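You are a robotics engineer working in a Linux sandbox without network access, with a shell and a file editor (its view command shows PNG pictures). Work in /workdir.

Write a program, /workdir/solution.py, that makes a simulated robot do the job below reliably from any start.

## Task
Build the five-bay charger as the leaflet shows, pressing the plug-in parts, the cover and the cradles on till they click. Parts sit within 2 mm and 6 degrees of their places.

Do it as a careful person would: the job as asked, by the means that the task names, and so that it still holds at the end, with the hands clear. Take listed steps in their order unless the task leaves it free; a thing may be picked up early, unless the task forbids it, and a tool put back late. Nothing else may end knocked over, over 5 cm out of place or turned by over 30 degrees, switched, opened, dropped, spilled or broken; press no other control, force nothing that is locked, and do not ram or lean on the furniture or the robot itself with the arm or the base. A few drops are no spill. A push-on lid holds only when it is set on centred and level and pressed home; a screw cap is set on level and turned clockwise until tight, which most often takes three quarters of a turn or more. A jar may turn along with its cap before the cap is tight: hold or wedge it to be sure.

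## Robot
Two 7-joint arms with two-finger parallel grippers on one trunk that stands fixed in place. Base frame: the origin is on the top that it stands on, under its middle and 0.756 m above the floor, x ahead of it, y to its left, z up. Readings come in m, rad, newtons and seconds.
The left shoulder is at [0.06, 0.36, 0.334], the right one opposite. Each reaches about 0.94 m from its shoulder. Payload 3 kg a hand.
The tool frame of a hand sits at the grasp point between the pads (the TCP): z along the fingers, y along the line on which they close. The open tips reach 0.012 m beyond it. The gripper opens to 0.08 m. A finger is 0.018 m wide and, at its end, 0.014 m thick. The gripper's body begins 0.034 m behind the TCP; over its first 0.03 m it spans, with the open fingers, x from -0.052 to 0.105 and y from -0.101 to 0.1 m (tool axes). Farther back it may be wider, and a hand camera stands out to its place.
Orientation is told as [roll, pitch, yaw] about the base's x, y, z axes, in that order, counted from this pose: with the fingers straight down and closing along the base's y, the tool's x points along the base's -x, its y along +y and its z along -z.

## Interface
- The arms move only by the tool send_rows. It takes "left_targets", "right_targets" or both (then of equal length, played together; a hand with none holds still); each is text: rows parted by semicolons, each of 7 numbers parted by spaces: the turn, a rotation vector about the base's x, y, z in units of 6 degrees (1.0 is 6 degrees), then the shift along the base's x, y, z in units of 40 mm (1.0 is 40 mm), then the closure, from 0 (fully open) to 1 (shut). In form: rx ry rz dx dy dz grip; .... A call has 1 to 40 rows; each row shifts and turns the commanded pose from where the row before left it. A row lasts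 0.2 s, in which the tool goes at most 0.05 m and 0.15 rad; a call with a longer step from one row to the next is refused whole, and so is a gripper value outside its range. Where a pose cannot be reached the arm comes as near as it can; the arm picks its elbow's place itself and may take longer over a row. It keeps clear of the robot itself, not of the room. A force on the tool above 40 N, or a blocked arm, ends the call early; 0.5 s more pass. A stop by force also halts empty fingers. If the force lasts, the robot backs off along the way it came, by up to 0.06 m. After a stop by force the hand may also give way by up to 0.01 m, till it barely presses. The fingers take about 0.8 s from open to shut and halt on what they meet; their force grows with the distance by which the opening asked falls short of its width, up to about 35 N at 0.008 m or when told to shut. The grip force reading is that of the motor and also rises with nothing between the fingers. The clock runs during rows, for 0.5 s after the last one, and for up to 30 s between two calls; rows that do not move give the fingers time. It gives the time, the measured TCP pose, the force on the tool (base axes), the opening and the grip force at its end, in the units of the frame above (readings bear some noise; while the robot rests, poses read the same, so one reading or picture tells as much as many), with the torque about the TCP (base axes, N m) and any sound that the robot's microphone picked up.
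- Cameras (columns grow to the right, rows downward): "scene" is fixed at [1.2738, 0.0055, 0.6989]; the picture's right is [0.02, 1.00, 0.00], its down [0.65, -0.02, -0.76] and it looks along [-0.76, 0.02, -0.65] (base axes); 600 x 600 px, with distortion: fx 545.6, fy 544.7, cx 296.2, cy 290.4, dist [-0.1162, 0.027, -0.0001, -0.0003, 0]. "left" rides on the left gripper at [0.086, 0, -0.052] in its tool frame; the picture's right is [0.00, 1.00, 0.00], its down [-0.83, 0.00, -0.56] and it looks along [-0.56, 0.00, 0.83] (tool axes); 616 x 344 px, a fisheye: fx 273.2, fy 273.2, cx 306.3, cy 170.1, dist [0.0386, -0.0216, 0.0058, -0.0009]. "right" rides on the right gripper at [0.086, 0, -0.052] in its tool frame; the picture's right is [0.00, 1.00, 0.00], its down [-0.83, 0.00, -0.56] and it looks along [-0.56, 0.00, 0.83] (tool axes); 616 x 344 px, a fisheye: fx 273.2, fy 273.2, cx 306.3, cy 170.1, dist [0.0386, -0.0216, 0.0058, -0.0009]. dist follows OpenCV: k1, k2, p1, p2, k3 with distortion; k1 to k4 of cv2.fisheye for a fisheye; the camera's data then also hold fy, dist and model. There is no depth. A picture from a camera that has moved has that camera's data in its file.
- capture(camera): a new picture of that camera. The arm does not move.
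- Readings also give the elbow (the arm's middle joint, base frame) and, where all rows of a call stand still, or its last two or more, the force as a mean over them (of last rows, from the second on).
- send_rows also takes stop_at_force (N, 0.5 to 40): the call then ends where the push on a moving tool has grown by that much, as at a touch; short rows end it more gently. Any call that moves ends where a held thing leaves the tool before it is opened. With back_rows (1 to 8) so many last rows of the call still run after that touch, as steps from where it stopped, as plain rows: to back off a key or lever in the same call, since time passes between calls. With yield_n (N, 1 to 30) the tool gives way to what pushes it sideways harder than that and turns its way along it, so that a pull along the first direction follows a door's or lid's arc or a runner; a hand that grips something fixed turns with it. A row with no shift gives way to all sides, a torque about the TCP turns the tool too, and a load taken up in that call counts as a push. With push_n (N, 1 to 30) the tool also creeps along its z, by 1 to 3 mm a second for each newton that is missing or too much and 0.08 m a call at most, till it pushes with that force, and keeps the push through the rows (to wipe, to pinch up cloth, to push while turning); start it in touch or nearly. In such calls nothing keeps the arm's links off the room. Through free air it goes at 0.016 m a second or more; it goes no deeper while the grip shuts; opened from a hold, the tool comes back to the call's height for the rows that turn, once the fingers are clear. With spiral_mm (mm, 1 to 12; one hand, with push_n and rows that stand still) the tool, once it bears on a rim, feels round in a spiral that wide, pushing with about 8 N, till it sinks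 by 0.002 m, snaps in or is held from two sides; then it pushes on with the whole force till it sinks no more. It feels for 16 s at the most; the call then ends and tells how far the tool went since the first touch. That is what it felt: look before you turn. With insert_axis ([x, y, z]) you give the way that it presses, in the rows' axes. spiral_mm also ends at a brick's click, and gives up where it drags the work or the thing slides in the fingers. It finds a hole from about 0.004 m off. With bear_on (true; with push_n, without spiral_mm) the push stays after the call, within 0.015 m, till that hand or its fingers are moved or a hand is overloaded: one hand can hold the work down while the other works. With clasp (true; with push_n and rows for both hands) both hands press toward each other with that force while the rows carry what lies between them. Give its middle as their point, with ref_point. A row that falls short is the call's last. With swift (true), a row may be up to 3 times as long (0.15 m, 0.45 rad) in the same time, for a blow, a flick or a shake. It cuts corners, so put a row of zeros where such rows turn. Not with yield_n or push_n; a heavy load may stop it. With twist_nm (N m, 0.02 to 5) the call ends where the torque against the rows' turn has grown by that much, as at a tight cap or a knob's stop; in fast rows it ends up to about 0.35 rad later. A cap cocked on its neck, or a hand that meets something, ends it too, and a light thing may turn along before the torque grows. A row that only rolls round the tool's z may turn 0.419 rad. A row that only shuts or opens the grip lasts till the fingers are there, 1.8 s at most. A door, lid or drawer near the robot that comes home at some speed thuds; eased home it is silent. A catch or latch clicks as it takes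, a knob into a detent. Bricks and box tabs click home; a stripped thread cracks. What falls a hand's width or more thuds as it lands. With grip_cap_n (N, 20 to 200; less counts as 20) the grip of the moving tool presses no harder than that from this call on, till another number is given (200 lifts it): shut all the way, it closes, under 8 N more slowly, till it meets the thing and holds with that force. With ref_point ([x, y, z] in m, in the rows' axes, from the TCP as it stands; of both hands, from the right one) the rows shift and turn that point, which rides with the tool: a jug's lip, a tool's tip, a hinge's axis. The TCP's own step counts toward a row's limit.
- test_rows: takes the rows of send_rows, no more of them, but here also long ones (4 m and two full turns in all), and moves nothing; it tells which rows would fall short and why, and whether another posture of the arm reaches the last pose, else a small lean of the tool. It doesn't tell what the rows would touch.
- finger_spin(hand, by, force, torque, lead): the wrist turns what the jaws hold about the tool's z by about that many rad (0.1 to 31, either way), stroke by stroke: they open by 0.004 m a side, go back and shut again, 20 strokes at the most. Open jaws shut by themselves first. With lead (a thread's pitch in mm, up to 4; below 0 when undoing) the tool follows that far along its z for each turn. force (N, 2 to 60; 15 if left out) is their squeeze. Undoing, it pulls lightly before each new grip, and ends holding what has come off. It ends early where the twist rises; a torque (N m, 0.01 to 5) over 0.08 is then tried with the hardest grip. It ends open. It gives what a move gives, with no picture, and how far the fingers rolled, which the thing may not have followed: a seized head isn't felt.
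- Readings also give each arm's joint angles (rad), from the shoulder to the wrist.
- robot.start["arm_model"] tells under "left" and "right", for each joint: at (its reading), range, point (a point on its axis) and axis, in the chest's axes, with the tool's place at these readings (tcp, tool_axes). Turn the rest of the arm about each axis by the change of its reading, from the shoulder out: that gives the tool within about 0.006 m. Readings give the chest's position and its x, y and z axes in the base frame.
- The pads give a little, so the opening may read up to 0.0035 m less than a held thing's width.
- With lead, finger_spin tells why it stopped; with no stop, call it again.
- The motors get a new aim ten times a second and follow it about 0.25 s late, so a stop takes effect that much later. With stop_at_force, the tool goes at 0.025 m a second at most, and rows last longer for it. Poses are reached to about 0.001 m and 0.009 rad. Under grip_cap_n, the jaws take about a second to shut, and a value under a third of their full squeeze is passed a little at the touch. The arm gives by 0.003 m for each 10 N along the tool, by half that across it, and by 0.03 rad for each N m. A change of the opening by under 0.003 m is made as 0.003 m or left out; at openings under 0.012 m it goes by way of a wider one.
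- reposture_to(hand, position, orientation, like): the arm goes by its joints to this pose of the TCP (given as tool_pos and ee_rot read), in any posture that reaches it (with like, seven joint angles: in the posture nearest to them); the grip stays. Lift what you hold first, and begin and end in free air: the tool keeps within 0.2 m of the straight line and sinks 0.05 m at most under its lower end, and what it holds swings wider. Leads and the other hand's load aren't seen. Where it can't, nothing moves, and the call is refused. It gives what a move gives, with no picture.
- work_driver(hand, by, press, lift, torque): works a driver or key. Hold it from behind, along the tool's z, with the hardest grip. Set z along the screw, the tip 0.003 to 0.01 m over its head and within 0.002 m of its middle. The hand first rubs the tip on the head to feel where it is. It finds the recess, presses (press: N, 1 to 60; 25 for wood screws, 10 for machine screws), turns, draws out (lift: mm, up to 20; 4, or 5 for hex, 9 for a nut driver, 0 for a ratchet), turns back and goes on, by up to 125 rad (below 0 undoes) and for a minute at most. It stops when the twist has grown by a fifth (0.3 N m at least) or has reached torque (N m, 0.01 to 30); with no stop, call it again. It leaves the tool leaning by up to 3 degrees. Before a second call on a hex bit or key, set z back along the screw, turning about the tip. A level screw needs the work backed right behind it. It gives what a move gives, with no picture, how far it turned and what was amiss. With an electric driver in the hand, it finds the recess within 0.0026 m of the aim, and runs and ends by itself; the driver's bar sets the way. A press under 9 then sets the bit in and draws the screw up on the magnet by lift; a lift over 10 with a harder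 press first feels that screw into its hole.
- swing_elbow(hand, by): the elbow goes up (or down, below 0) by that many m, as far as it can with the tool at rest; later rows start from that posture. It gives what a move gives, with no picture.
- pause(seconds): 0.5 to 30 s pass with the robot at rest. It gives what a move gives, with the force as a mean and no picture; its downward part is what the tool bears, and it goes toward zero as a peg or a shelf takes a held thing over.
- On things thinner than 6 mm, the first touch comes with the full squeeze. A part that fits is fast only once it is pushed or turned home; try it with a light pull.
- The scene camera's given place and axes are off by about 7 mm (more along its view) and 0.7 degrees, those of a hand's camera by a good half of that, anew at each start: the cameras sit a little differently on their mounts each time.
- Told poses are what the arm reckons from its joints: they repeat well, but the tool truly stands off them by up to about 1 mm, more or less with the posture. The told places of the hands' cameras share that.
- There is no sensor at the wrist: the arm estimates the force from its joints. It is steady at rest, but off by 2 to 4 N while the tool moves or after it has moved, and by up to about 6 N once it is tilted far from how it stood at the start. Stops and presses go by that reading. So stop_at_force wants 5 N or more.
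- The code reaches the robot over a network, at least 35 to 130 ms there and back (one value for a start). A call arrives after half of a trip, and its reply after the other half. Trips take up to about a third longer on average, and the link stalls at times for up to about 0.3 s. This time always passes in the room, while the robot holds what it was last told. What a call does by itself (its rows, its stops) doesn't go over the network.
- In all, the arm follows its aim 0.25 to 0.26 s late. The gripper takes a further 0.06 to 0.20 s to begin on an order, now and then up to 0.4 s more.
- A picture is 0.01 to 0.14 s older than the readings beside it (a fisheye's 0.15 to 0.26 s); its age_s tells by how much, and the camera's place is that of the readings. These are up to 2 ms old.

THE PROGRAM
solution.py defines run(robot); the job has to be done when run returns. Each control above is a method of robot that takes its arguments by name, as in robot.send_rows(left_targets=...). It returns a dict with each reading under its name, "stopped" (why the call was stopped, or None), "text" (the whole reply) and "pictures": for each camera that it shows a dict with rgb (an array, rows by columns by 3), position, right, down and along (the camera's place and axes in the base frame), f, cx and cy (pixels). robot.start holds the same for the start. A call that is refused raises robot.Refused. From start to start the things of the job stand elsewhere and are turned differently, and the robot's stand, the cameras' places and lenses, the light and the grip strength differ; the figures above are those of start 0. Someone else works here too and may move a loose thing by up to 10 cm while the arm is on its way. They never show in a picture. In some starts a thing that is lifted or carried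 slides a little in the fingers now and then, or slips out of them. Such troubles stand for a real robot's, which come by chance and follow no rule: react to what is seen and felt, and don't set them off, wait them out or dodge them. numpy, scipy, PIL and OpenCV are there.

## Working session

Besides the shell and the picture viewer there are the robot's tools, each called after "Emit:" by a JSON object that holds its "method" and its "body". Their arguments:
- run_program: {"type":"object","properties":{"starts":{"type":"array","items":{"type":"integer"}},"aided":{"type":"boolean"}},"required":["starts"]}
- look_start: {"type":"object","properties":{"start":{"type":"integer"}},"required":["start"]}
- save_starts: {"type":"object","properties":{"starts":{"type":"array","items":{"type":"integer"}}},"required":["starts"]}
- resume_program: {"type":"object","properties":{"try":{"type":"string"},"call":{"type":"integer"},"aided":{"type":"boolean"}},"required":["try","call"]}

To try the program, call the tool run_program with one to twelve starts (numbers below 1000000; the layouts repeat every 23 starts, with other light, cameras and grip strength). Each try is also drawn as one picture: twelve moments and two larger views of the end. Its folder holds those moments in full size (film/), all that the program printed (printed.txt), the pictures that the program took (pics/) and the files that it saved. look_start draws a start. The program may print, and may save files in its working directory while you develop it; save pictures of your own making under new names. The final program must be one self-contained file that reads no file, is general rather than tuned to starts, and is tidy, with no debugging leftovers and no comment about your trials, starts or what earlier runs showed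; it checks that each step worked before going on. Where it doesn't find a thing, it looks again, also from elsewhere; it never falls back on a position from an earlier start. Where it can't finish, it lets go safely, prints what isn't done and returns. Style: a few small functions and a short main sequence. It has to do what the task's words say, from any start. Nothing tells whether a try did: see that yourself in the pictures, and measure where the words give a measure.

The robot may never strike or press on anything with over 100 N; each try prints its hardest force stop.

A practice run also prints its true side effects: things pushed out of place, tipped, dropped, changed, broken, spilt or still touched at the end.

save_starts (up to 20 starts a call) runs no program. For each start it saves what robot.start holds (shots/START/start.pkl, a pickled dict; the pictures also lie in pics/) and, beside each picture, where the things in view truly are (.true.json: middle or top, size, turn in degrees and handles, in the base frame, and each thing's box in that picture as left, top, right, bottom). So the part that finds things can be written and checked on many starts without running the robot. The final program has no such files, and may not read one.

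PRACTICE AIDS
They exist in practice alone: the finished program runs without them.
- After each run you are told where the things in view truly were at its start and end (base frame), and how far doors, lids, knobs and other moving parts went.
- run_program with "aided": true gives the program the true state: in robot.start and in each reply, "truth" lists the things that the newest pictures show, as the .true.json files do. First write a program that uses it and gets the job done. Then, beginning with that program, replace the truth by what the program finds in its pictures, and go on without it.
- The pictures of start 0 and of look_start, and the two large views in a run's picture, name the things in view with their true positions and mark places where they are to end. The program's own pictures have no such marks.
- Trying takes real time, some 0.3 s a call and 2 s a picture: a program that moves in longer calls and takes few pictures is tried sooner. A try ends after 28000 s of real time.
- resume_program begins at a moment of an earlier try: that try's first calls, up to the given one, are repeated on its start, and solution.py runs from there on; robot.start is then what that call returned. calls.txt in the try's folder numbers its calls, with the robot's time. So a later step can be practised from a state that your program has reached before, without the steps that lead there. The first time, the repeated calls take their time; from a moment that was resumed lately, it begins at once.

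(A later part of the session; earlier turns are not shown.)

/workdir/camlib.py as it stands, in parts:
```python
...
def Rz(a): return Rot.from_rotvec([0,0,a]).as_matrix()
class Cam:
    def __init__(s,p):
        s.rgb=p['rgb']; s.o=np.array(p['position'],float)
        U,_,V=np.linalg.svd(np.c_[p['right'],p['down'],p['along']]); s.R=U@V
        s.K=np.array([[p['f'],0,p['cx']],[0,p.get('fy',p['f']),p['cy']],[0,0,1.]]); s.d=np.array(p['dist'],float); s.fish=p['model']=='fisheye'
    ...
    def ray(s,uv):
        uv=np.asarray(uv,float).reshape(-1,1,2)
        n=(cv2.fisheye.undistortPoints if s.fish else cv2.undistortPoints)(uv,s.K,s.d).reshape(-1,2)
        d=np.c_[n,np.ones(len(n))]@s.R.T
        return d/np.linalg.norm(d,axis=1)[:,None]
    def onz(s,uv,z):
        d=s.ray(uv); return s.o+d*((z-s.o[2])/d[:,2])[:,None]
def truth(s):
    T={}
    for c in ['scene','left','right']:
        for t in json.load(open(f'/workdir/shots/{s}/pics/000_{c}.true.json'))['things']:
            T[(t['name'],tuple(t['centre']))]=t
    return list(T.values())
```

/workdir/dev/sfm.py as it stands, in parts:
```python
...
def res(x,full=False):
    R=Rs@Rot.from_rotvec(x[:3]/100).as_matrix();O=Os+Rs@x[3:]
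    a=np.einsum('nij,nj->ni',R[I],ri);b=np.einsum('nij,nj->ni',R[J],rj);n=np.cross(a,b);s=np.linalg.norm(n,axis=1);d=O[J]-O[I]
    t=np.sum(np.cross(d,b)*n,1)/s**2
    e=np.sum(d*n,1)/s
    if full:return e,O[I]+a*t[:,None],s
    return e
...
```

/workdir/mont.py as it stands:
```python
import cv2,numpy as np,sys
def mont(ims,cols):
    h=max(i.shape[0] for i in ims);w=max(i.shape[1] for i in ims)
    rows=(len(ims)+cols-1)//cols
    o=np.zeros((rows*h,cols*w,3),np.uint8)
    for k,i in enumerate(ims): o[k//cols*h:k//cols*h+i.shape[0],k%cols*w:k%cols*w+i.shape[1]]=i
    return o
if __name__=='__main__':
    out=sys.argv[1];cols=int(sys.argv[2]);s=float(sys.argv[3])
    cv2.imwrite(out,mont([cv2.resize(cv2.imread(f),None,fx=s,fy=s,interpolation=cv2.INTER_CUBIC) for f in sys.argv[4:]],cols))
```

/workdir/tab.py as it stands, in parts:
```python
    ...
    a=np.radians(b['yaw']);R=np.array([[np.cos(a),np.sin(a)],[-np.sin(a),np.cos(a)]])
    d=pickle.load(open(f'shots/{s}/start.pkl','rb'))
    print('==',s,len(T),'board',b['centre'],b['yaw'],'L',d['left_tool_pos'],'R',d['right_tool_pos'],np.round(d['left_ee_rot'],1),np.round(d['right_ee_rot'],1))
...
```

View /workdir/v/a.png

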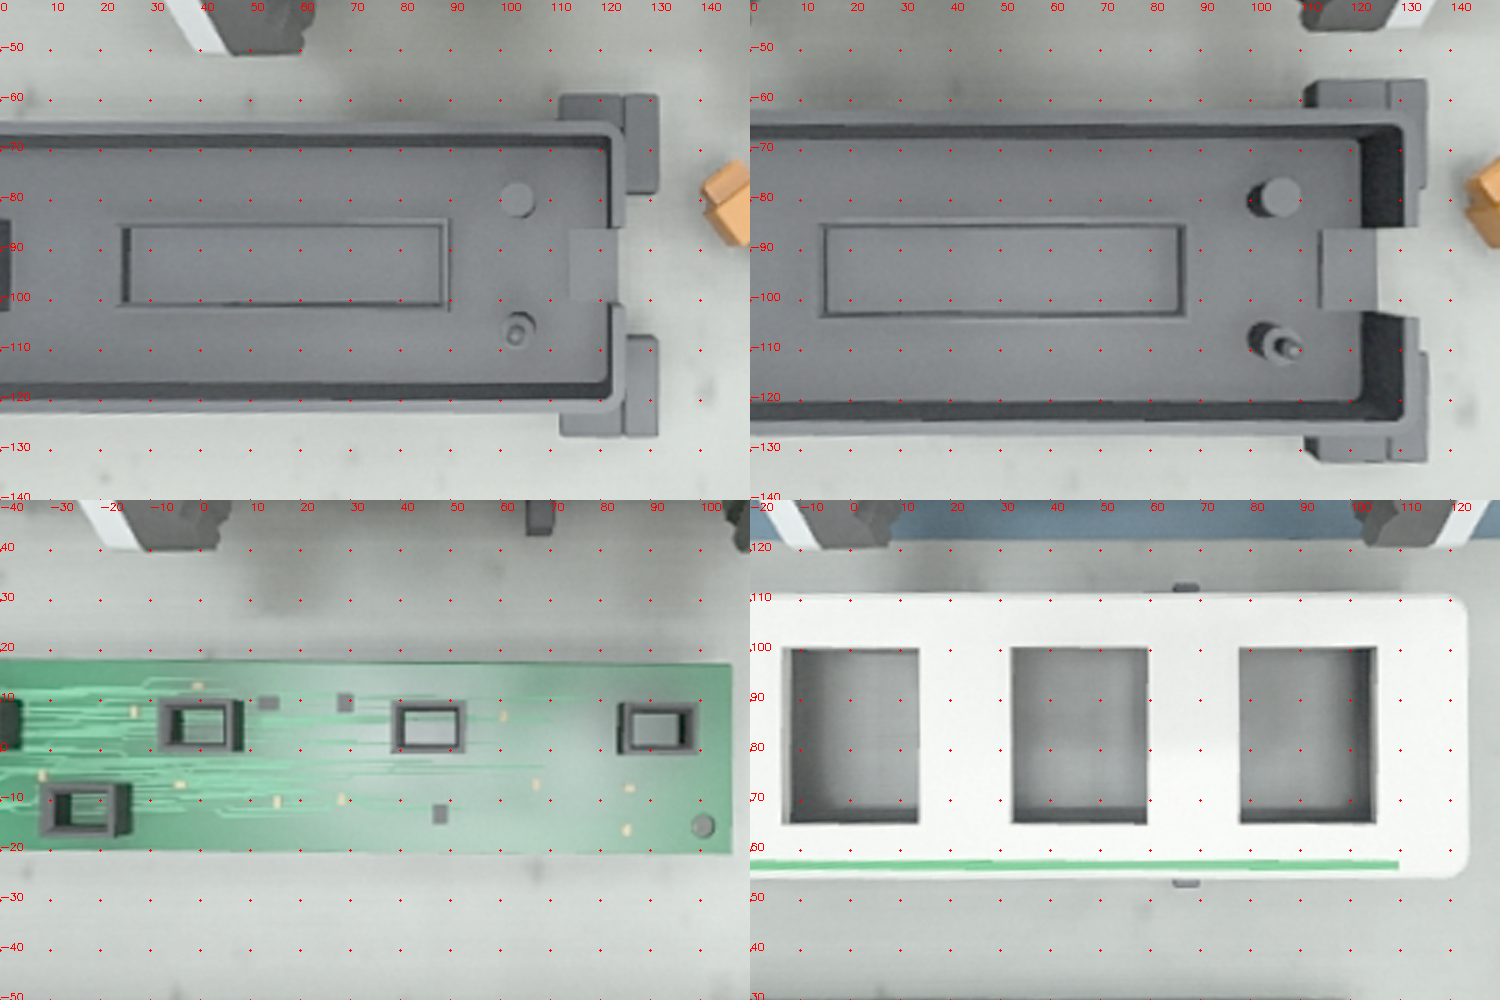

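View /workdir/v/b.png

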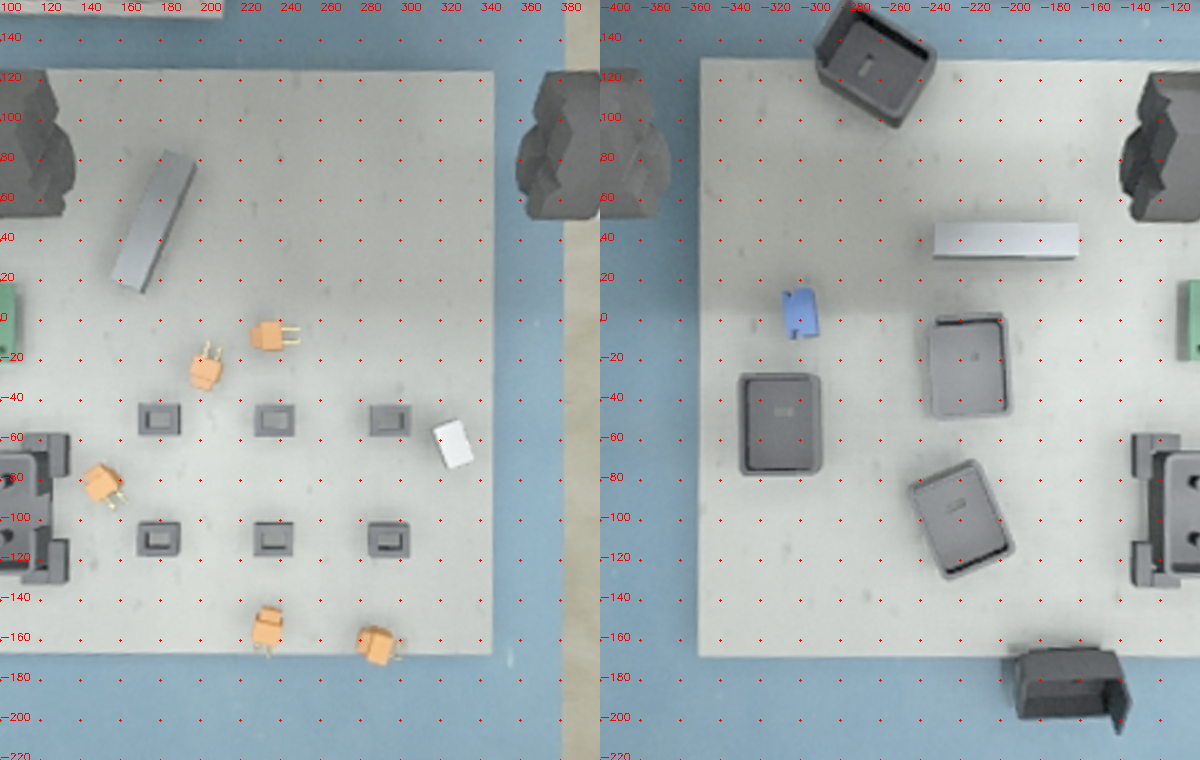

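```bash
cd /workdir; mkdir -p src; cat > src/10_geometry.py <<'E'
"""Build the five-bay charger.

Lengths are in mm, angles in rad, and poses are 4 x 4 matrices. Every thing is a union of
boxes, which serves both to find it in the pictures and to keep the hands clear of it.
"""
import itertools

import cv2
import numpy as np
from scipy.spatial.transform import Rotation

X, Y, Z = np.eye(3)
DEG = np.pi / 180
inv, norm = np.linalg.inv, np.linalg.norm


# ---------------------------------------------------------------- geometry

def pose(place=(0, 0, 0), turn=(0, 0, 0)):
    """A pose from a place and a rotation vector or matrix."""
    out = np.eye(4)
    turn = np.asarray(turn, float)
    out[:3, :3] = turn if turn.ndim == 2 else cv2.Rodrigues(turn)[0]
    out[:3, 3] = place
    return out


def apply(frame, points):
    return np.asarray(points, float) @ frame[:3, :3].T + frame[:3, 3]


def nudged(frame, step):
    """The pose turned about its own origin by step[:3] and shifted by step[3:]."""
    return pose(frame[:3, 3] + step[3:], pose(turn=step[:3])[:3, :3] @ frame[:3, :3])


def offset(start, end):
    """The step that nudges one pose into another."""
    turn = Rotation.from_matrix(end[:3, :3] @ start[:3, :3].T).as_rotvec()
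    return np.r_[turn, end[:3, 3] - start[:3, 3]]


def raised(frame, height):
    return pose(Z * height) @ frame


def unit(vectors):
    return vectors / (norm(vectors, axis=-1, keepdims=True) + 1e-12)


def box(half_x, half_y, bottom, top, x=0, y=0):
    return [[(x - half_x, x + half_x), (y - half_y, y + half_y), (bottom, top)]]


def ring(half_x, half_y, wall, bottom, top, x=0, y=0):
    """Four walls round an opening of the given half size."""
    return [part for side in (-1, 1) for part in
            box(wall / 2, half_y + wall, bottom, top, x + side * (half_x + wall / 2), y)
            + box(half_x + wall, wall / 2, bottom, top, x, y + side * (half_y + wall / 2))]


def distance(boxes, points):
    """Signed distance from each point to the nearest box."""
    points = points[..., None, :]
    beyond = np.maximum(boxes[:, :, 0] - points, points - boxes[:, :, 1])
    return (norm(np.maximum(beyond, 0), axis=-1) + np.minimum(beyond.max(-1), 0)).min(-1)


def blocked(boxes, eye, points):
    """Whether a box lies between the eye and each point."""
    sight = points - eye
    length = norm(sight, axis=1, keepdims=True)
    pace = (length / np.where(abs(sight) < 1e-9, 1e-9, sight)).astype(np.float32)
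    enter, leave = 0, (length - 0.3).astype(np.float32)
    for axis in range(3):
        low, high = ((boxes[:, axis] + (0.03, -0.03) - eye[axis]).T.astype(np.float32))[:, None] * pace[:, axis, None]
        enter, leave = np.maximum(enter, np.minimum(low, high)), np.minimum(leave, np.maximum(low, high))
    return (enter < leave).any(1)


def edges_of(boxes, step):
    """Points on the creases of a union of boxes, and the direction of each crease."""
    found = []
    for limits, axis in itertools.product(boxes, range(3)):
        count = int(np.ceil(np.ptp(limits[axis]) / step))
        spans = list(limits)
        spans[axis] = limits[axis, 0] + (np.arange(count) + 0.5) / count * np.ptp(limits[axis])
        found += [(*point, axis) for point in itertools.product(*spans)]
    found = np.unique(np.round(found, 3), axis=0)
    points, ways = found[:, :3], np.eye(3)[found[:, 3].astype(int)]
    solid = sum(distance(boxes, points + a * np.roll(ways, 1, 1) + b * np.roll(ways, 2, 1) + 0.011 * ways) < 0
                for a in (-0.02, 0.02) for b in (-0.02, 0.02))
    return points[solid % 2 == 1], ways[solid % 2 == 1]

E
cat > dev/core0.py <<'E'
exec(open('/workdir/src/10_geometry.py').read())
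import pickle,sys
sys.path.insert(0,'/workdir')
from mont import mont
class Shape:
    def __init__(s,name,boxes,step,rounded=None):
        s.name=name;s.boxes=np.array(boxes,float);s.points,s.ways=edges_of(s.boxes,step)
        if rounded:
            hx,hy,r=rounded;q=abs(s.points[:,:2])
            k=~((q>[hx-r,hy-r])&(q<[hx+.2,hy+.2])).all(1);s.points,s.ways=s.points[k],s.ways[k]
        s.mid=(s.boxes[:,:,0].min(0)+s.boxes[:,:,1].max(0))/2
class Thing:
    def __init__(s,shape,p):s.shape,s.pose=shape,p
class View:
    def __init__(s,p):
        s.rgb=p['rgb'];s.img=cv2.GaussianBlur(p['rgb'].astype(np.float32),(0,0),.6)
        U,_,V=np.linalg.svd(np.c_[p['right'],p['down'],p['along']]);s.pose=pose(np.array(p['position'])*1000,U@V);s.told=s.pose.copy()
        s.f=np.array([p['f'],p['fy']]);s.c=np.array([p['cx'],p['cy']]);s.d=np.array(p['dist'],float);s.fish=p['model']=='fisheye'
    def project(s,P):
        Q=(P-s.pose[:3,3])@s.pose[:3,:3];r=np.hypot(Q[...,0],Q[...,1])+1e-9;d=s.d
        if s.fish: t=np.arctan2(r,Q[...,2]);k=d
        else: t=r/Q[...,2];k=[d[0],d[1],d[4],0]
        t2=t*t
        return Q[...,:2]*(t*(1+t2*(k[0]+t2*(k[1]+t2*(k[2]+t2*k[3]))))/r)[...,None]*s.f+s.c
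def visible(v,th,things):
    P=apply(th.pose,th.shape.points);uv=v.project(P)
    k=np.flatnonzero((uv>8).all(1)&(uv<[608,238]).all(1)&(norm(uv-v.c,axis=1)<270))
    for o in things:
        if len(k):i=inv(o.pose);k=k[~blocked(o.shape.boxes,apply(i,v.pose[:3,3]),apply(i,P[k]))]
    return k
def measure(v,P,W,rad):
    uv=v.project(P);J=np.stack([(v.project(P+e*.01)-uv)*100 for e in np.eye(3)],-1)
    t=unit(np.einsum('nij,nj->ni',J,W));n=t[:,::-1]*[1,-1]
    s=np.arange(-np.ceil(rad)-1,np.ceil(rad)+1.01,.5)
    pr=sum(cv2.remap(v.img,(uv[:,None]+n[:,None]*s[:,None]+t[:,None]*a).astype(np.float32),None,cv2.INTER_CUBIC) for a in(-1.5,0,1.5))/3
    g=norm(pr[:,2:]-pr[:,:-2],axis=2);s=s[2:-2];a,b,c=g[:,:-2],g[:,1:-1],g[:,2:]
    sc=np.where((b>=a)&(b>c),np.sqrt(b)*np.exp(-(s/rad)**2),0);j=sc.argmax(1);i=np.arange(len(j));a,b,c=a[i,j],b[i,j],c[i,j]
    r=s[j]+.25*(c-a)/np.maximum(2*b-a-c,1e-6)*(sc[i,j]>0)
    w=(sc[i,j]>0)*b**2/(b**2+6**2)
    return np.einsum('ni,nij->nj',n,J),r,w
def draw(v,things,s=3,gam=.55):
    im=cv2.resize((255*(v.rgb/255)**gam).astype(np.uint8)[...,::-1],None,fx=s,fy=s,interpolation=cv2.INTER_CUBIC)
    for th in things:
        k=visible(v,th,things)
        for u in (v.project(apply(th.pose,th.shape.points[k]))+.5)*s-.5: cv2.circle(im,tuple(np.round(u*4).astype(int)),4,(0,0,255),-1,cv2.LINE_AA,2)
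    return im
E
cat > dev/shapes0.py <<'E'
B=[46*k for k in range(-2,3)];S2=(-1,1)
def mk(name,p):
    g=type('o',(),p)
    if name=='base':
        b=box(g.hx,g.hy,0,g.fl)+box(g.w/2,g.hy,0,g.h,-g.hx+g.w/2)+[[(g.padx,g.hx),(-g.n,g.n),(0,g.padz)]]
        for s in S2:
            b+=box(g.hx,g.w/2,0,g.h,0,s*(g.hy-g.w/2))+[[(g.hx-g.w,g.hx),sorted((s*g.n,s*g.hy)),(0,g.h)]]+ring(g.px,g.py,g.pw,0,g.ph,s*g.pc)
            for t in S2: b+=[[sorted((s*g.sx0,s*g.sx2)),sorted((t*g.sy1,t*g.sy2)),(0,g.sh)],[sorted((s*g.sx1,s*g.sx2)),sorted((t*g.sy0,t*g.sy2)),(0,g.sh)]]
        for x in (g.nx0,g.nx1,g.nx2):
            for y in (g.ny0,g.ny1): b+=ring(g.nhx,g.nhy,g.nw,0,g.nh,x,y)
        b+=[[(g.mx0,g.mx1),(g.my0,g.my1),(-g.mt,0)]]
        return b
    if name=='board':
        return box(109,g.hy,0,g.t)+sum((ring(g.ix,g.iy,g.w,0,g.h,x*g.pitch/46,g.y) for x in B),[])+ring(g.mix,g.miy,g.w,0,g.mh,g.mx,g.my)
    if name=='cover':
        b=ring(g.hx-2.5,g.hy-2.5,2.5,-g.h,0)+[[(-g.hx,g.hx),(-g.hy,g.y0),(-g.t,0)],[(-g.hx,g.hx),(g.y1,g.hy),(-g.t,0)]]
        xs=[-g.hx]+[x+s*g.wx for x in B for s in S2]+[g.hx]
        return b+[[(xs[i],xs[i+1]),(-g.hy,g.hy),(-g.t,0)] for i in range(0,12,2)]
    if name=='cradle':
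        return box(13.5,17.5,0,g.z0)+ring(g.hx-g.w,g.hy-g.w,g.w,g.z0,g.z1)+box(g.hx,g.hy,g.z0,g.fl)+[[(-g.bx,g.bx),(g.hy-g.w,g.hy),(g.z0,29)]]
    if name=='inlet':
        return [[(-g.hx,g.g0),(-g.hy,g.hy),(0,g.h)],[(g.g1,g.hx),(-g.hy,g.hy),(0,g.h)]]+box(g.hx,g.n,0,g.h)
    if name=='block':
        return box(g.hx,g.hy,0,g.h)+box(g.px,g.py,-g.ph,0)+sum((box(g.r,g.r,0,g.top,s*g.pc) for s in S2),[])
    if name=='module': return box(g.hx,g.hy,0,g.h)+box(5,3,-6,0)
    if name=='bar': return box(g.hx,g.hy,0,g.h)
PAR=dict(base=dict(hx=125,hy=29,fl=2.5,w=2.5,h=19,padx=114,padz=4,n=8.3,px=35.5,py=8.5,pw=1.5,ph=5.5,pc=51,sx0=112,sx1=125.5,sx2=133.5,sy0=15.5,sy1=29.5,sy2=37.5,sh=6,nx0=183,nx1=242,nx2=301,ny0=-17,ny1=43,nhx=5.5,nhy=3.5,nw=4,nh=7,mx0=-350,mx1=350,my0=-76,my1=222,mt=9),
 board=dict(hy=20,t=1.6,ix=5.3,iy=3.3,w=2,h=8.6,pitch=46,y=6,mix=5.3,miy=3.3,mh=8.6,mx=-23,my=-11),
 cover=dict(hx=125,hy=29,h=16,y0=-18,y1=18,t=2.5,wx=14),cradle=dict(hx=19,hy=24,w=2.5,z0=5,z1=19,fl=7,bx=16),
 inlet=dict(hx=7,hy=11,g0=2,g1=5,n=8,h=15),block=dict(hx=7,hy=6,h=10,px=5,py=3,ph=6,r=.75,top=18,pc=3),module=dict(hx=11,hy=7,h=8),bar=dict(hx=35,hy=8,h=10))
STEP=dict(base=4,board=3,cover=4,cradle=2,inlet=1,block=1,module=1,bar=2)
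RND=dict(base=(125,29,5),cover=(125,29,6),cradle=(19,24,4.5))
E
cat > dev/ba.py <<'E'
exec(open('/workdir/dev/core0.py').read());exec(open('/workdir/dev/shapes0.py').read())
from camlib import truth
S=pickle.load(open('/workdir/runs/005_start19/shots.pkl','rb'));x=np.load('/workdir/dev/m19.npy')
V=[View(r['pictures'][c]) for t,c,r in S]
for v in V:v.pose=v.pose@pose(x[3:],x[:3]/100);v.prior=v.pose.copy()
def shape(n):
    s=Shape(n,mk(n,PAR[n]),STEP[n],RND.get(n));D=[]
    # which box limit each point's coordinate lies on
    near=distance_each=np.maximum(s.boxes[None,:,:,0]-s.points[:,None],s.points[:,None]-s.boxes[None,:,:,1]).max(-1)<2e-3
    on=(abs(s.boxes[None]-s.points[:,None,:,None])<2e-3)&near[:,:,None,None]
    for k in PAR[n]:
        d=(np.array(mk(n,{**PAR[n],k:PAR[n][k]+.01}),float)-s.boxes)*100
        D.append((on*d).sum((1,3))/np.maximum(on.sum((1,3)),1))
    s.D=np.stack(D,-1);return s
SH={n:shape(n) for n in PAR}
bd=pose([540,215,2],Z*53*DEG)
TH=[Thing(SH['base'],bd@pose([-1,-93.5,0]))]
for t in truth(19):
    n=t['name'].split()[-1];R=pose(turn=Z*t['yaw']*DEG)
    if n=='block':
        if t['yaw']!=90: continue
        R=R@pose(turn=X*np.pi/2)
    elif t['tilt']:continue
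    TH.append(Thing(SH[n],pose(np.array(t['centre'])*1000)@R@pose(-SH[n].mid+(Z*2 if n=='cover' else 0))))
off={};o=6*len(V)+6*len(TH)
for n in PAR:off[n]=o;o+=len(PAR[n])
NI=o;o+=4;P0={n:dict(PAR[n]) for n in PAR};intr=np.zeros(4)
for it,rad in enumerate([8,8,6,6,5,4,4,3,3,3,2,2,2,2,1.5,1.5,1.5]):
    H=np.zeros((o,o));g=np.zeros(o);rs=[]
    for a,v in enumerate(V):
        for b,th in enumerate(TH):
            k=visible(v,th,TH if th.shape.name!='base' else TH[:1])
            P=apply(th.pose,th.shape.points[k])
            if a<55: m=norm(P-v.pose[:3,3],axis=1)<230;k=k[m];P=P[m]
            if len(k)<5:continue
            G,r,w=measure(v,P,th.shape.ways[k]@th.pose[:3,:3].T,rad);w=w/(1+(r/(rad/4))**2);rs.append(r[w>.1])
            n=th.shape.name
            uv=v.project(P);tt=unit(v.project(P+.01*th.shape.ways[k]@th.pose[:3,:3].T)-uv);nn=tt[:,::-1]*[1,-1];q=(uv-v.c)/v.f;rr=(q*nn).sum(1)
            J=np.c_[-np.cross(P-v.pose[:3,3],G),-G,np.cross(P-th.pose[:3,3],G),G,np.einsum('ni,nik->nk',G@th.pose[:3,:3],th.shape.D[k]),rr,nn,rr*(q*q).sum(1)]
            ix=np.r_[6*a:6*a+6,6*(len(V)+b):6*(len(V)+b)+6,off[n]:off[n]+len(PAR[n]),NI:NI+4]
            H[np.ix_(ix,ix)]+=J.T@(J*w[:,None]);g[ix]+=J.T@(w*r)
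        ix=np.arange(6*a,6*a+6);pw=1/np.array([.003]*3+[1.]*3)**2*(rad/2)**2;H[ix,ix]+=pw;g[ix]+=pw*offset(v.pose,v.prior)
    ix=np.arange(6*len(V),6*len(V)+6*len(TH));H[ix,ix]+=np.tile([1e3]*3+[1]*3,len(TH))
    ix=np.arange(off['base'],o);H[ix,ix]+=1e9 if it<3 else 10
    if it<10: H[range(NI,o),range(NI,o)]+=1e12
    d=np.linalg.solve(H,g)
    for a,v in enumerate(V+TH):v.pose=nudged(v.pose,d[6*a:6*a+6])
    intr+=d[NI:]
    for v in V: v.f=v.f+d[NI];v.c=v.c+d[NI+1:NI+3];v.d[0]+=d[NI+3]/273
    for n in PAR:
        for j,k in enumerate(PAR[n]):PAR[n][k]=round(PAR[n][k]+d[off[n]+j],2)
        SH[n]=shape(n)
    for th in TH:th.shape=SH[th.shape.name]
    print(rad,np.median(abs(np.concatenate(rs))),intr.round(2),flush=True)
for n in PAR:print(n,' '.join(f'{k}={v}' for k,v in PAR[n].items()))
for th in TH:
    e=offset(np.eye(4),inv(TH[0].pose)@th.pose if th is not TH[0] else th.pose);print(th.shape.name,(e[:3]/DEG).round(2),e[3:].round(2))
pickle.dump(([v.pose for v in V],[v.told for v in V],[(t.shape.name,t.pose) for t in TH],PAR),open('/workdir/dev/ba19.pkl','wb'))
cv2.imwrite('/workdir/v/a.png',mont([draw(V[i],TH)[100:750,450:1400] for i in (15,19,27,23)],2))
cv2.imwrite('/workdir/v/b.png',mont([draw(V[i],TH,s)[170*s-200:170*s+200,306*s-200:306*s+200] for i,s in ((33,5),(35,5),(38,3),(39,3),(44,5),(45,5),(47,5),(50,5))],4))
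E
time python3 dev/ba.py
```

```text
8 1.5165558513253927 [-0.  0.  0.  0.]
8 1.068802211433649 [-0.  0.  0. -0.]
6 0.7800855785608292 [-0.  0.  0. -0.]
6 0.6604171544313431 [-0.  0. -0. -0.]
5 0.42513877898454666 [-0.  0. -0. -0.]
4 0.3243255466222763 [-0.  0. -0. -0.]
4 0.28579525649547577 [-0.  0. -0. -0.]
3 0.25727496296167374 [-0.  0. -0. -0.]
3 0.2295016497373581 [-0.  0. -0. -0.]
3 0.20950321853160858 [-0.  0. -0. -0.]
2 0.18728454411029816 [-0.31  0.12 -0.5  -0.05]
2 0.17119405418634415 [-0.43  0.16 -0.64 -0.05]
2 0.16717204451560974 [-0.49  0.17 -0.69 -0.03]
2 0.16162344813346863 [-0.51  0.2  -0.71 -0.04]
1.5 0.15151265263557434 [-0.48  0.2  -0.69 -0.05]
1.5 0.14868677407503128 [-0.47  0.21 -0.68 -0.06]
1.5 0.14712467044591904 [-0.46  0.21 -0.68 -0.06]
base hx=125.11 hy=28.98 fl=2.5 w=2.55 h=19.58 padx=114.09 padz=4.64 n=8.04 px=36.35 py=9.36 pw=0.01 ph=4.49 pc=50.29 sx0=112.1 sx1=126.28 sx2=133.77 sy0=16.05 sy1=30.19 sy2=37.62 sh=7.28 nx0=180.13 nx1=238.22 nx2=300.15 ny0=-14.93 ny1=45.06 nhx=6.05 nhy=4.04 nw=3.98 nh=7.78 mx0=-349.76 mx1=349.97 my0=-74.08 my1=224.55 mt=6.66
board hy=19.97 t=0.02 ix=6.35 iy=4.36 w=0.95 h=6.92 pitch=46.06 y=6.08 mix=6.32 miy=4.38 mh=7.09 mx=-23.01 my=-10.81
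cover hx=125.04 hy=29.28 h=14.59 y0=-17.68 y1=17.98 t=-0.29 wx=13.9
cradle hx=18.97 hy=23.91 w=2.57 z0=5.89 z1=18.33 fl=7.0 bx=16.0
inlet hx=6.92 hy=10.99 g0=1.15 g1=4.5 n=7.69 h=13.85
block hx=6.82 hy=5.69 h=9.84 px=5.02 py=2.86 ph=5.15 r=0.01 top=18.65 pc=3.23
module hx=10.64 hy=6.72 h=7.96
bar hx=35.01 hy=8.03 h=9.49
base [-7.000e-02  2.000e-02  5.295e+01] [614.26 157.96   3.16]
inlet [-3.6000e-01  5.0000e-02 -1.7286e+02] [-297.33   95.48    0.94]
bar [ 2.900e-01 -1.100e-01  1.798e+02] [-198.18  132.1     0.52]
bar [   0.25   -0.16 -112.46] [177.11 144.06   0.41]
board [ 0.59 -0.   -0.  ] [-7.000e-02  9.298e+01  9.280e+00]
block [86.83 29.77 29.04] [150.44  16.02   5.67]
module [  0.58   0.35 111.13] [326.2   34.09   5.87]
cover [ 0.15 -0.03 -0.01] [-3.0000e-02  1.7743e+02  2.2260e+01]
cradle [-0.05  0.23 23.03] [-220.24   -2.92   -0.47]
cradle [0.09 0.11 3.89] [-216.18   69.12   -0.39]
cradle [-0.04  0.27  1.03] [-3.0615e+02  4.2220e+01 -1.0000e-01]
cradle [ 0.13 -0.11 58.17] [-2.6088e+02  2.1402e+02 -8.0000e-02]
real	0m19.702s
user	0m27.433s
sys	0m0.483s
```

View /workdir/v/a.png

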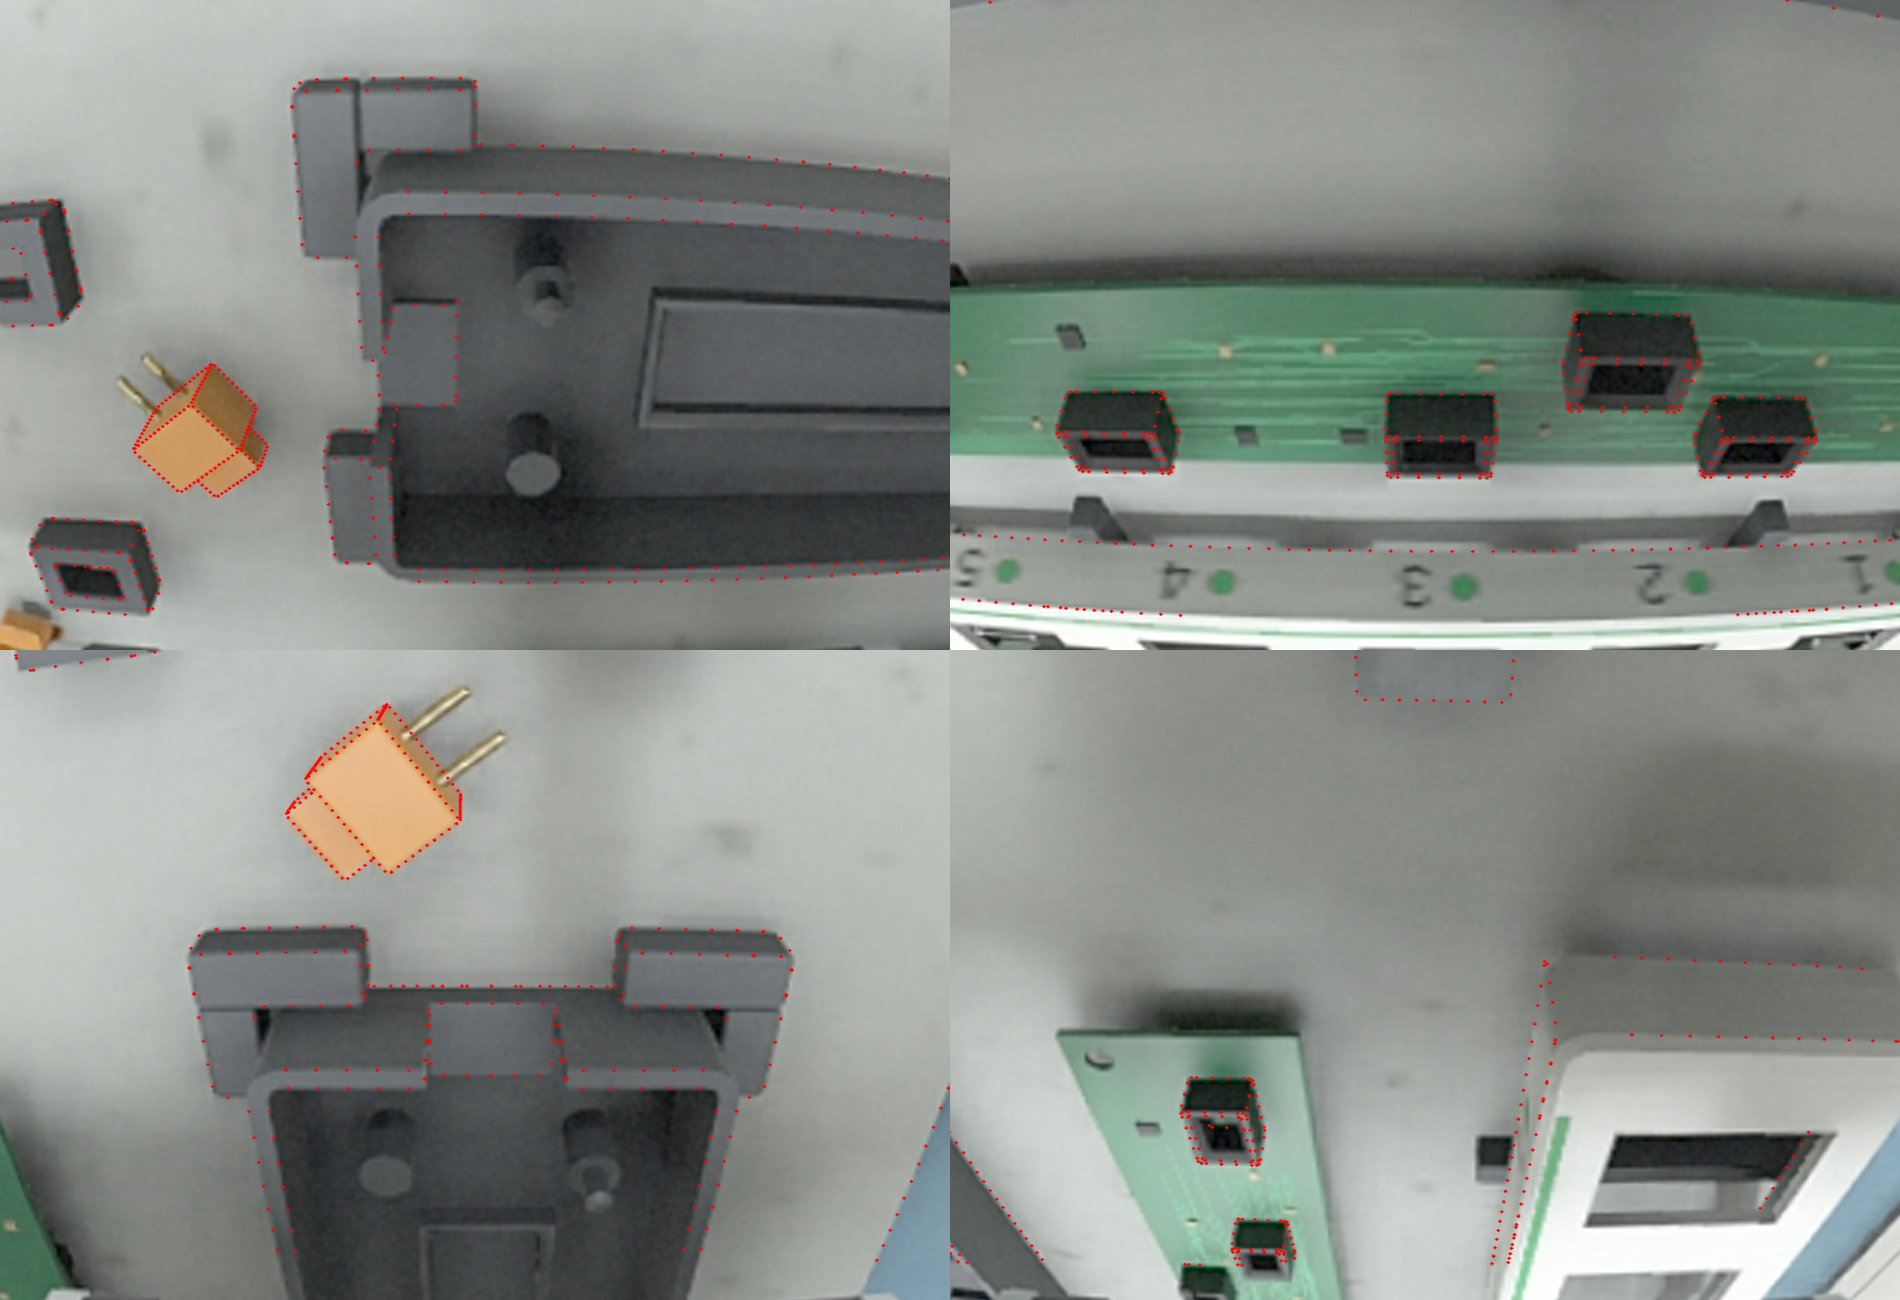

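View /workdir/v/b.png

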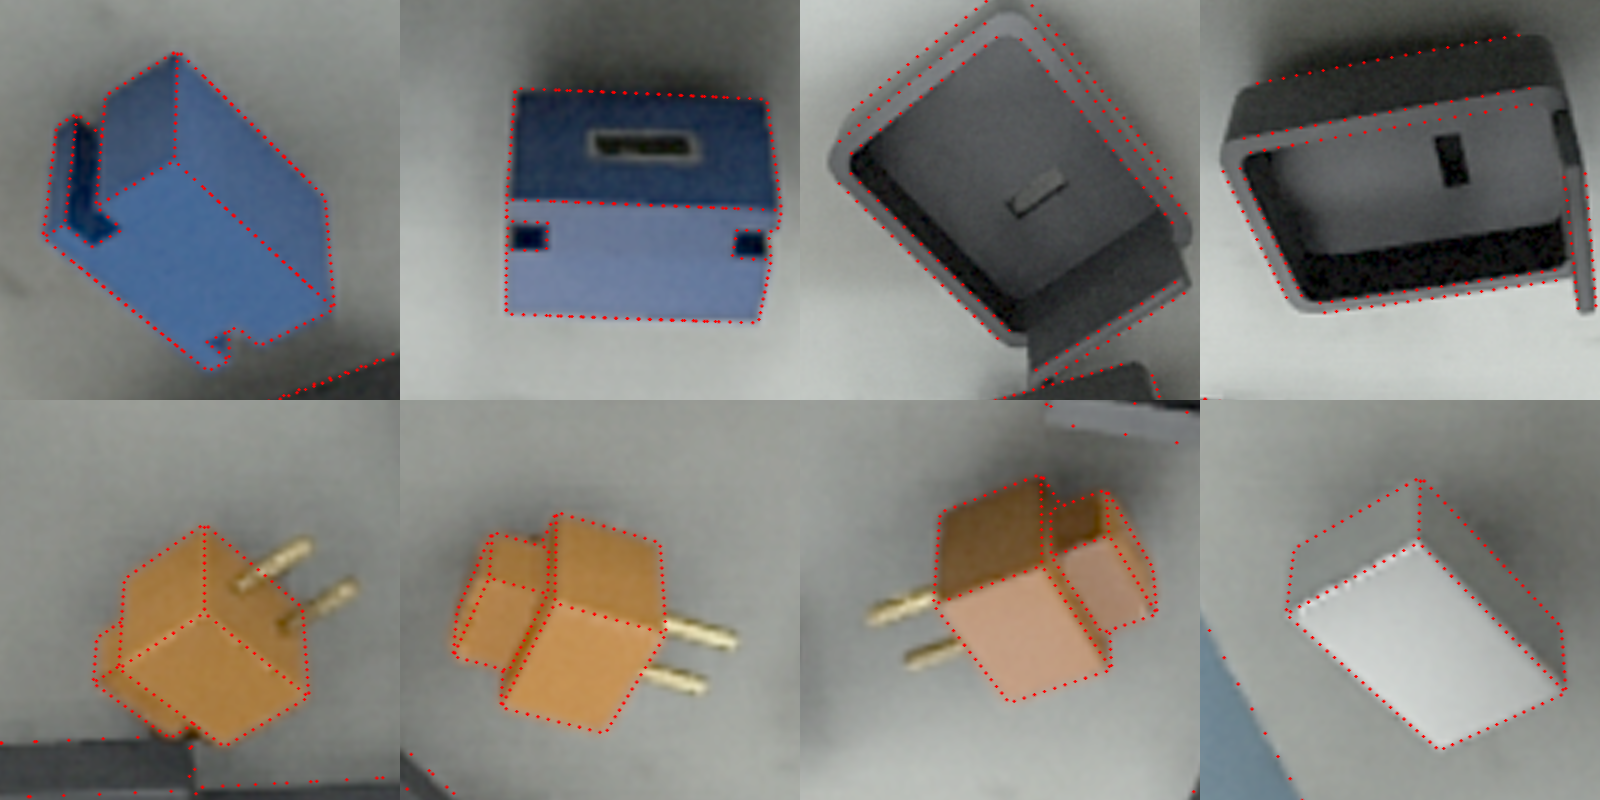

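```bash
cd /workdir; python3 - <<'E'
import re
s=open('dev/shapes0.py').read()
s=s.replace('nx0=183,nx1=242,nx2=301,ny0=-17,ny1=43,nhx=5.5,nhy=3.5,nw=4,nh=7','nx0=180,nx1=240,nx2=300,ny0=-15,ny1=45,nhx=6,nhy=4,nw=4,nh=8').replace('h=19,padx=114,padz=4,n=8.3','h=20,padx=114,padz=5,n=8').replace('pc=51','pc=50').replace('my0=-76,my1=222','my0=-74,my1=224.5').replace('sh=6','sh=8').replace('g0=2,g1=5,n=8,h=15','g0=1.2,g1=4.5,n=7.7,h=14.5').replace('hy=29,h=16','hy=29,h=15').replace('z0=5,z1=19','z0=6,z1=18.5')
open('dev/shapes0.py','w').write(s)
s=open('dev/ba.py').read()
s=s.replace("    if it<10: H","""    for n,ks in dict(base='pw hx mt fl',board='t',cover='t hx',block='r',cradle='fl').items():
        for k in ks.split(): j=off[n]+list(PAR[n]).index(k);H[j,j]+=1e12
    if it<10 or 'fix' in sys.argv: H""").replace('1e9 if it<3','1e9 if it<8').replace("1.5,1.5,1.5]","1.5,1.5,1.5,1,1,1,1,1]")
open('dev/ba.py','w').write(s)
E
python3 dev/ba.py | sed -n 22,22p; python3 dev/ba.py fix | tail -n +22
cat > dev/m2.py <<'E'
exec(open('/workdir/dev/core0.py').read())
from camlib import Cam,truth,Rz
S=pickle.load(open('/workdir/runs/005_start19/shots.pkl','rb'));PS,TO,TH,PAR=pickle.load(open('/workdir/dev/ba19.pkl','rb'))
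V=[View(r['pictures'][c]) for t,c,r in S]
for v,p in zip(V,PS):v.pose=p
for i in range(0,58,3):
    e=offset(np.eye(4),inv(TO[i])@PS[i]);print(i,S[i][0],(e[:3]*1000).round(1),e[3:].round(2))
def ortho(i,F,x0,x1,y0,y1,z,s=10,g=5,ax=(0,1,2)):
    A,Bq=np.meshgrid(np.arange(x0,x1,1/s),np.arange(y1,y0,-1/s));P=apply(F,np.stack([A,Bq,A*0+z],-1)[...,ax])
    im=cv2.remap((255*(V[i].rgb/255)**.55).astype(np.uint8)[...,::-1],V[i].project(P).astype(np.float32),None,cv2.INTER_CUBIC)
    for x in range(x0,x1,g):
        cv2.putText(im,str(x),(int((x-x0)*s),10),0,.35,(0,0,255))
        for y in range(y0,y1,g): cv2.circle(im,(int((x-x0)*s),int((y1-y)*s)),1,(0,0,255),-1)
    for y in range(y0,y1,g):cv2.putText(im,str(y),(0,int((y1-y)*s)),0,.35,(0,0,255))
    return im
F=TH[0][1];Bd=TH[4][1];Cv=TH[7][1]
cv2.imwrite('/workdir/v/a.png',mont([ortho(14,F,80,130,-25,25,14),ortho(10,F,-130,-80,-25,25,14),ortho(21,F,-25,25,-10,40,103,ax=(2,0,1)),ortho(5,Bd,70,120,-25,25,1.6),ortho(9,Bd,-120,-70,-25,25,1.6),ortho(28,F,-25,25,-10,40,103,ax=(2,0,1)),ortho(19,Cv,-80,40,-40,20,-27,4,10,ax=(0,2,1)),ortho(20,Cv,20,140,-40,20,-27,4,10,ax=(0,2,1)),ortho(29,Cv,-40,40,-30,10,123,6,10,ax=(2,0,1))],3)[:1250])
for s,px in ((0,(121,444)),(1,(115,462)),(2,(161,403)),(3,(78,470)),(4,(134,374)),(7,(161,404))):
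    d=pickle.load(open(f'shots/{s}/start.pkl','rb')); c=Cam(d['pictures']['scene'])
    b=[t for t in truth(s) if 'board' in t['name']][0]; R=Rz(np.radians(b['yaw'])); o=np.array(b['centre'])-R@[0,.093,.0125]
    k=lambda P:np.round((P-o)@R*1000)
    print(s,'shelf foot',k(c.onz([px],-.756)),'origin',k(np.zeros(3)),'L',k([.06,.36,0]),'R',k([.06,-.36,0]),'cam',k(c.o))
    if s==0: print('table',k(c.onz([(40,170),(400,580),(599,425),(272,103)],-.006)),'shelf2',k(c.onz([(0,503)],-.7)),'pole',c.onz([(282,186),(262,186)],0),[c.onz([(280,0)],z) for z in (.25,.3,.35)])
# leaflet corners by triangulation
obs={'TR':{0:(571,192),9:(546,155),6:(553,211),10:(561,224),5:(575,173),4:(570,290),8:(599,188)},'TL':{0:(400,110),9:(339,101),6:(393,118),11:(405,95),4:(432,131),1:(452,140)},'BR':{0:(478,340),9:(476,337),6:(465,359),10:(497,333),5:(487,318),4:(494,398),3:(519,367)},'BL':{0:(338,234),9:(283,245),6:(329,245),10:(345,243),5:(328,206),4:(378,256),3:(323,240)}}
for n,ob in obs.items():
    A=np.zeros((3,3));g=np.zeros(3);L=[]
    for s,px in ob.items():
        d=pickle.load(open(f'shots/{s}/start.pkl','rb')); c=Cam(d['pictures']['scene'])
        b=[t for t in truth(s) if 'board' in t['name']][0]; R=Rz(np.radians(b['yaw'])); o=np.array(b['centre'])-R@[0,.093,.0125]
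        O=(c.o-o)@R*1000;D=c.ray(px)[0]@R;Pm=np.eye(3)-np.outer(D,D);A+=Pm;g+=Pm@O;L.append((Pm,O,D))
    p=np.linalg.solve(A,g);print(n,p.round(),[round(norm(Pm@(p-O))) for Pm,O,D in L],[(O+D*((-9 if n[0]=='B' else 265)-O[2])/D[2])[:2].round().tolist() for Pm,O,D in L])
E
python3 dev/m2.py
```

```text
1 0.1433103233575821 [-0.24  0.21 -0.56 -0.13]
1 0.14377405494451523 [-0.  0. -0. -0.]
base hx=125.0 hy=28.97 fl=2.5 w=2.54 h=19.64 padx=113.99 padz=4.68 n=8.04 px=35.43 py=8.2 pw=1.5 ph=5.49 pc=50.05 sx0=112.05 sx1=126.19 sx2=133.64 sy0=16.05 sy1=30.18 sy2=37.59 sh=7.36 nx0=179.99 nx1=237.98 nx2=299.92 ny0=-14.99 ny1=44.98 nhx=6.04 nhy=4.03 nw=3.98 nh=7.77 mx0=-349.08 mx1=349.41 my0=-74.06 my1=224.03 mt=9.0
board hy=19.98 t=1.6 ix=5.09 iy=3.04 w=2.24 h=8.55 pitch=46.03 y=5.97 mix=5.08 miy=3.15 mh=8.56 mx=-23.02 my=-10.89
cover hx=125.0 hy=28.78 h=14.86 y0=-17.94 y1=18.14 t=2.5 wx=13.92
cradle hx=18.97 hy=23.92 w=2.58 z0=6.03 z1=18.45 fl=7.0 bx=16.0
inlet hx=6.92 hy=10.98 g0=1.15 g1=4.47 n=7.7 h=13.84
block hx=6.82 hy=5.71 h=9.8 px=5.02 py=2.89 ph=5.15 r=0.75 top=18.31 pc=3.28
module hx=10.64 hy=6.73 h=7.98
bar hx=34.99 hy=8.03 h=9.45
base [-8.000e-02  3.000e-02  5.295e+01] [614.27 157.91   3.02]
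inlet [-2.4000e-01 -7.0000e-02 -1.7283e+02] [-297.1    95.31    0.77]
bar [2.5000e-01 7.0000e-02 1.7985e+02] [-197.99  131.93    0.35]
bar [ 9.0000e-02 -2.8000e-01 -1.1245e+02] [176.98 143.91   0.23]
board [-0.15 -0.02 -0.01] [-4.000e-02  9.296e+01  7.470e+00]
block [86.48 29.56 29.18] [150.33  15.98   5.7 ]
module [  0.91   0.3  111.13] [325.95  33.99   5.56]
cover [1.54 0.05 0.01] [-2.000e-02  1.768e+02  2.295e+01]
cradle [1.000e-02 1.400e-01 2.307e+01] [-220.02   -2.99   -0.63]
cradle [0.09 0.1  3.91] [-216.01   68.98   -0.59]
cradle [-0.03  0.07  1.07] [-305.84   42.04   -0.41]
cradle [ 1.000e-02 -7.000e-02  5.818e+01] [-260.69  213.81   -0.57]
0 top -110 84 [ 2.   9.9 -6.5] [-2.3   1.07  0.55]
3 top 55 84 [ 4.4  7.3 -4.9] [-1.58  0.99  1.02]
6 top 55 0 [ -0.3   4.3 -12.3] [-1.25  0.68  1.44]
9 top -110 0 [-0.7  4.2 -8.4] [-1.44 -0.02  0.28]
12 top 0 -90 [-1.1  7.1 -4.4] [-0.73 -0.14  1.08]
15 front 110 [ 2.8  3.8 -7.3] [-1.67  0.38  0.82]
18 lowfront -110 [ 3.7  4.6 -6.2] [-2.3   0.34  0.04]
21 inend [-1.5  4.1 -8.4] [-1.32  0.38  1.16]
24 back -110 [ 2.6  2.2 -5. ] [-1.33  0.05  0.25]
27 outend [ 5.3  5.5 -2.4] [-1.58  0.93  0.55]
30 inend- [ 3.5  5.2 -6.8] [-2.11  0.06  0.26]
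33 power inlet [-3.6  4.1 -6.9] [-1.74  0.44  0.5 ]
36 power inlet [ 3.6  5.5 -8.2] [-2.49  0.89  0.14]
39 charger cradle [ 1.7  1.1 -4.6] [-1.49  0.52  0.35]
42 charger cradle [-1.4  3.8 -2.9] [-1.84  0.47  0.54]
45 contact block [ 0.1  6.3 -7.7] [-1.83 -0.14  0.48]
48 contact block [ -0.1   4.1 -11. ] [-2.05 -0.4   0.25]
51 controller module [-4.3  5.7 -8.2] [-1.1  -0.42  0.92]
54 controller module [ 4.8  7.8 -8.6] [-2.17  1.18  0.49]
57 wide [ 3.9  1.1 -8.9] [-0.82  0.75 -0.1 ]
0 shelf foot [[-593. -287. -759.]] origin [-512.  306.   -3.] L [-247.  557.   -3.] R [-681.  -18.   -3.] cam [ 509. -456.  695.]
table [[-1006.  -180.   -10.]
 [  379.  -187.   -10.]
 [  419.   233.   -10.]
 [ -981.   616.   -10.]] shelf2 [[-576. -660. -703.]] pole [[ 0.03123784 -0.00203329  0.        ]
 [ 0.02984034 -0.05357613  0.        ]] [array([[-0.95337835, -0.00332691,  0.25      ]]), array([[-0.7053077 , -0.00234374,  0.3       ]]), array([[-0.45723704, -0.00136057,  0.35      ]])]
1 shelf foot [[-600. -288. -757.]] origin [-586.  268.   -1.] L [-340.  538.   -1.] R [-732.  -66.   -1.] cam [ 937. -419.  754.]
2 shelf foot [[-601. -293. -763.]] origin [-453.  384.   -6.] L [-135.  564.   -6.] R [-695.  111.   -6.] cam [ 690. -157.  636.]
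3 shelf foot [[-626. -274. -756.]] origin [-458.  251.    1.] L [-307.  583.    1.] R [-493. -112.    1.] cam [ 576. -390.  602.]
4 shelf foot [[-571. -301. -764.]] origin [-516.  401.   -8.] L [-195.  575.   -8.] R [-763.  132.   -8.] cam [ 633. -364. 1164.]
7 shelf foot [[-552. -282. -754.]] origin [-583.  320.    1.] L [-323.  576.    1.] R [-746.   -7.    1.] cam [ 612. -338.  708.]
TR [229. 333. 292.] [25, 36, 33, 16, 18, 31, 13] [[193.0, 362.0], [172.0, 378.0], [216.0, 408.0], [224.0, 376.0], [204.0, 404.0], [241.0, 320.0], [216.0, 399.0]]
TL [-191.  378.  258.] [16, 38, 23, 4, 33, 53] [[-209.0, 384.0], [-216.0, 349.0], [-204.0, 408.0], [-180.0, 366.0], [-166.0, 331.0], [-122.0, 391.0]]
BR [236. 227.  45.] [57, 44, 5, 54, 19, 30, 46] [[173.0, 233.0], [174.0, 258.0], [204.0, 273.0], [194.0, 355.0], [206.0, 295.0], [249.0, 240.0], [257.0, 285.0]]
BL [-117.  174.   82.] [26, 45, 19, 3, 10, 37, 12] [[-241.0, 258.0], [-256.0, 243.0], [-225.0, 273.0], [-223.0, 253.0], [-202.0, 256.0], [-135.0, 223.0], [-233.0, 287.0]]
```

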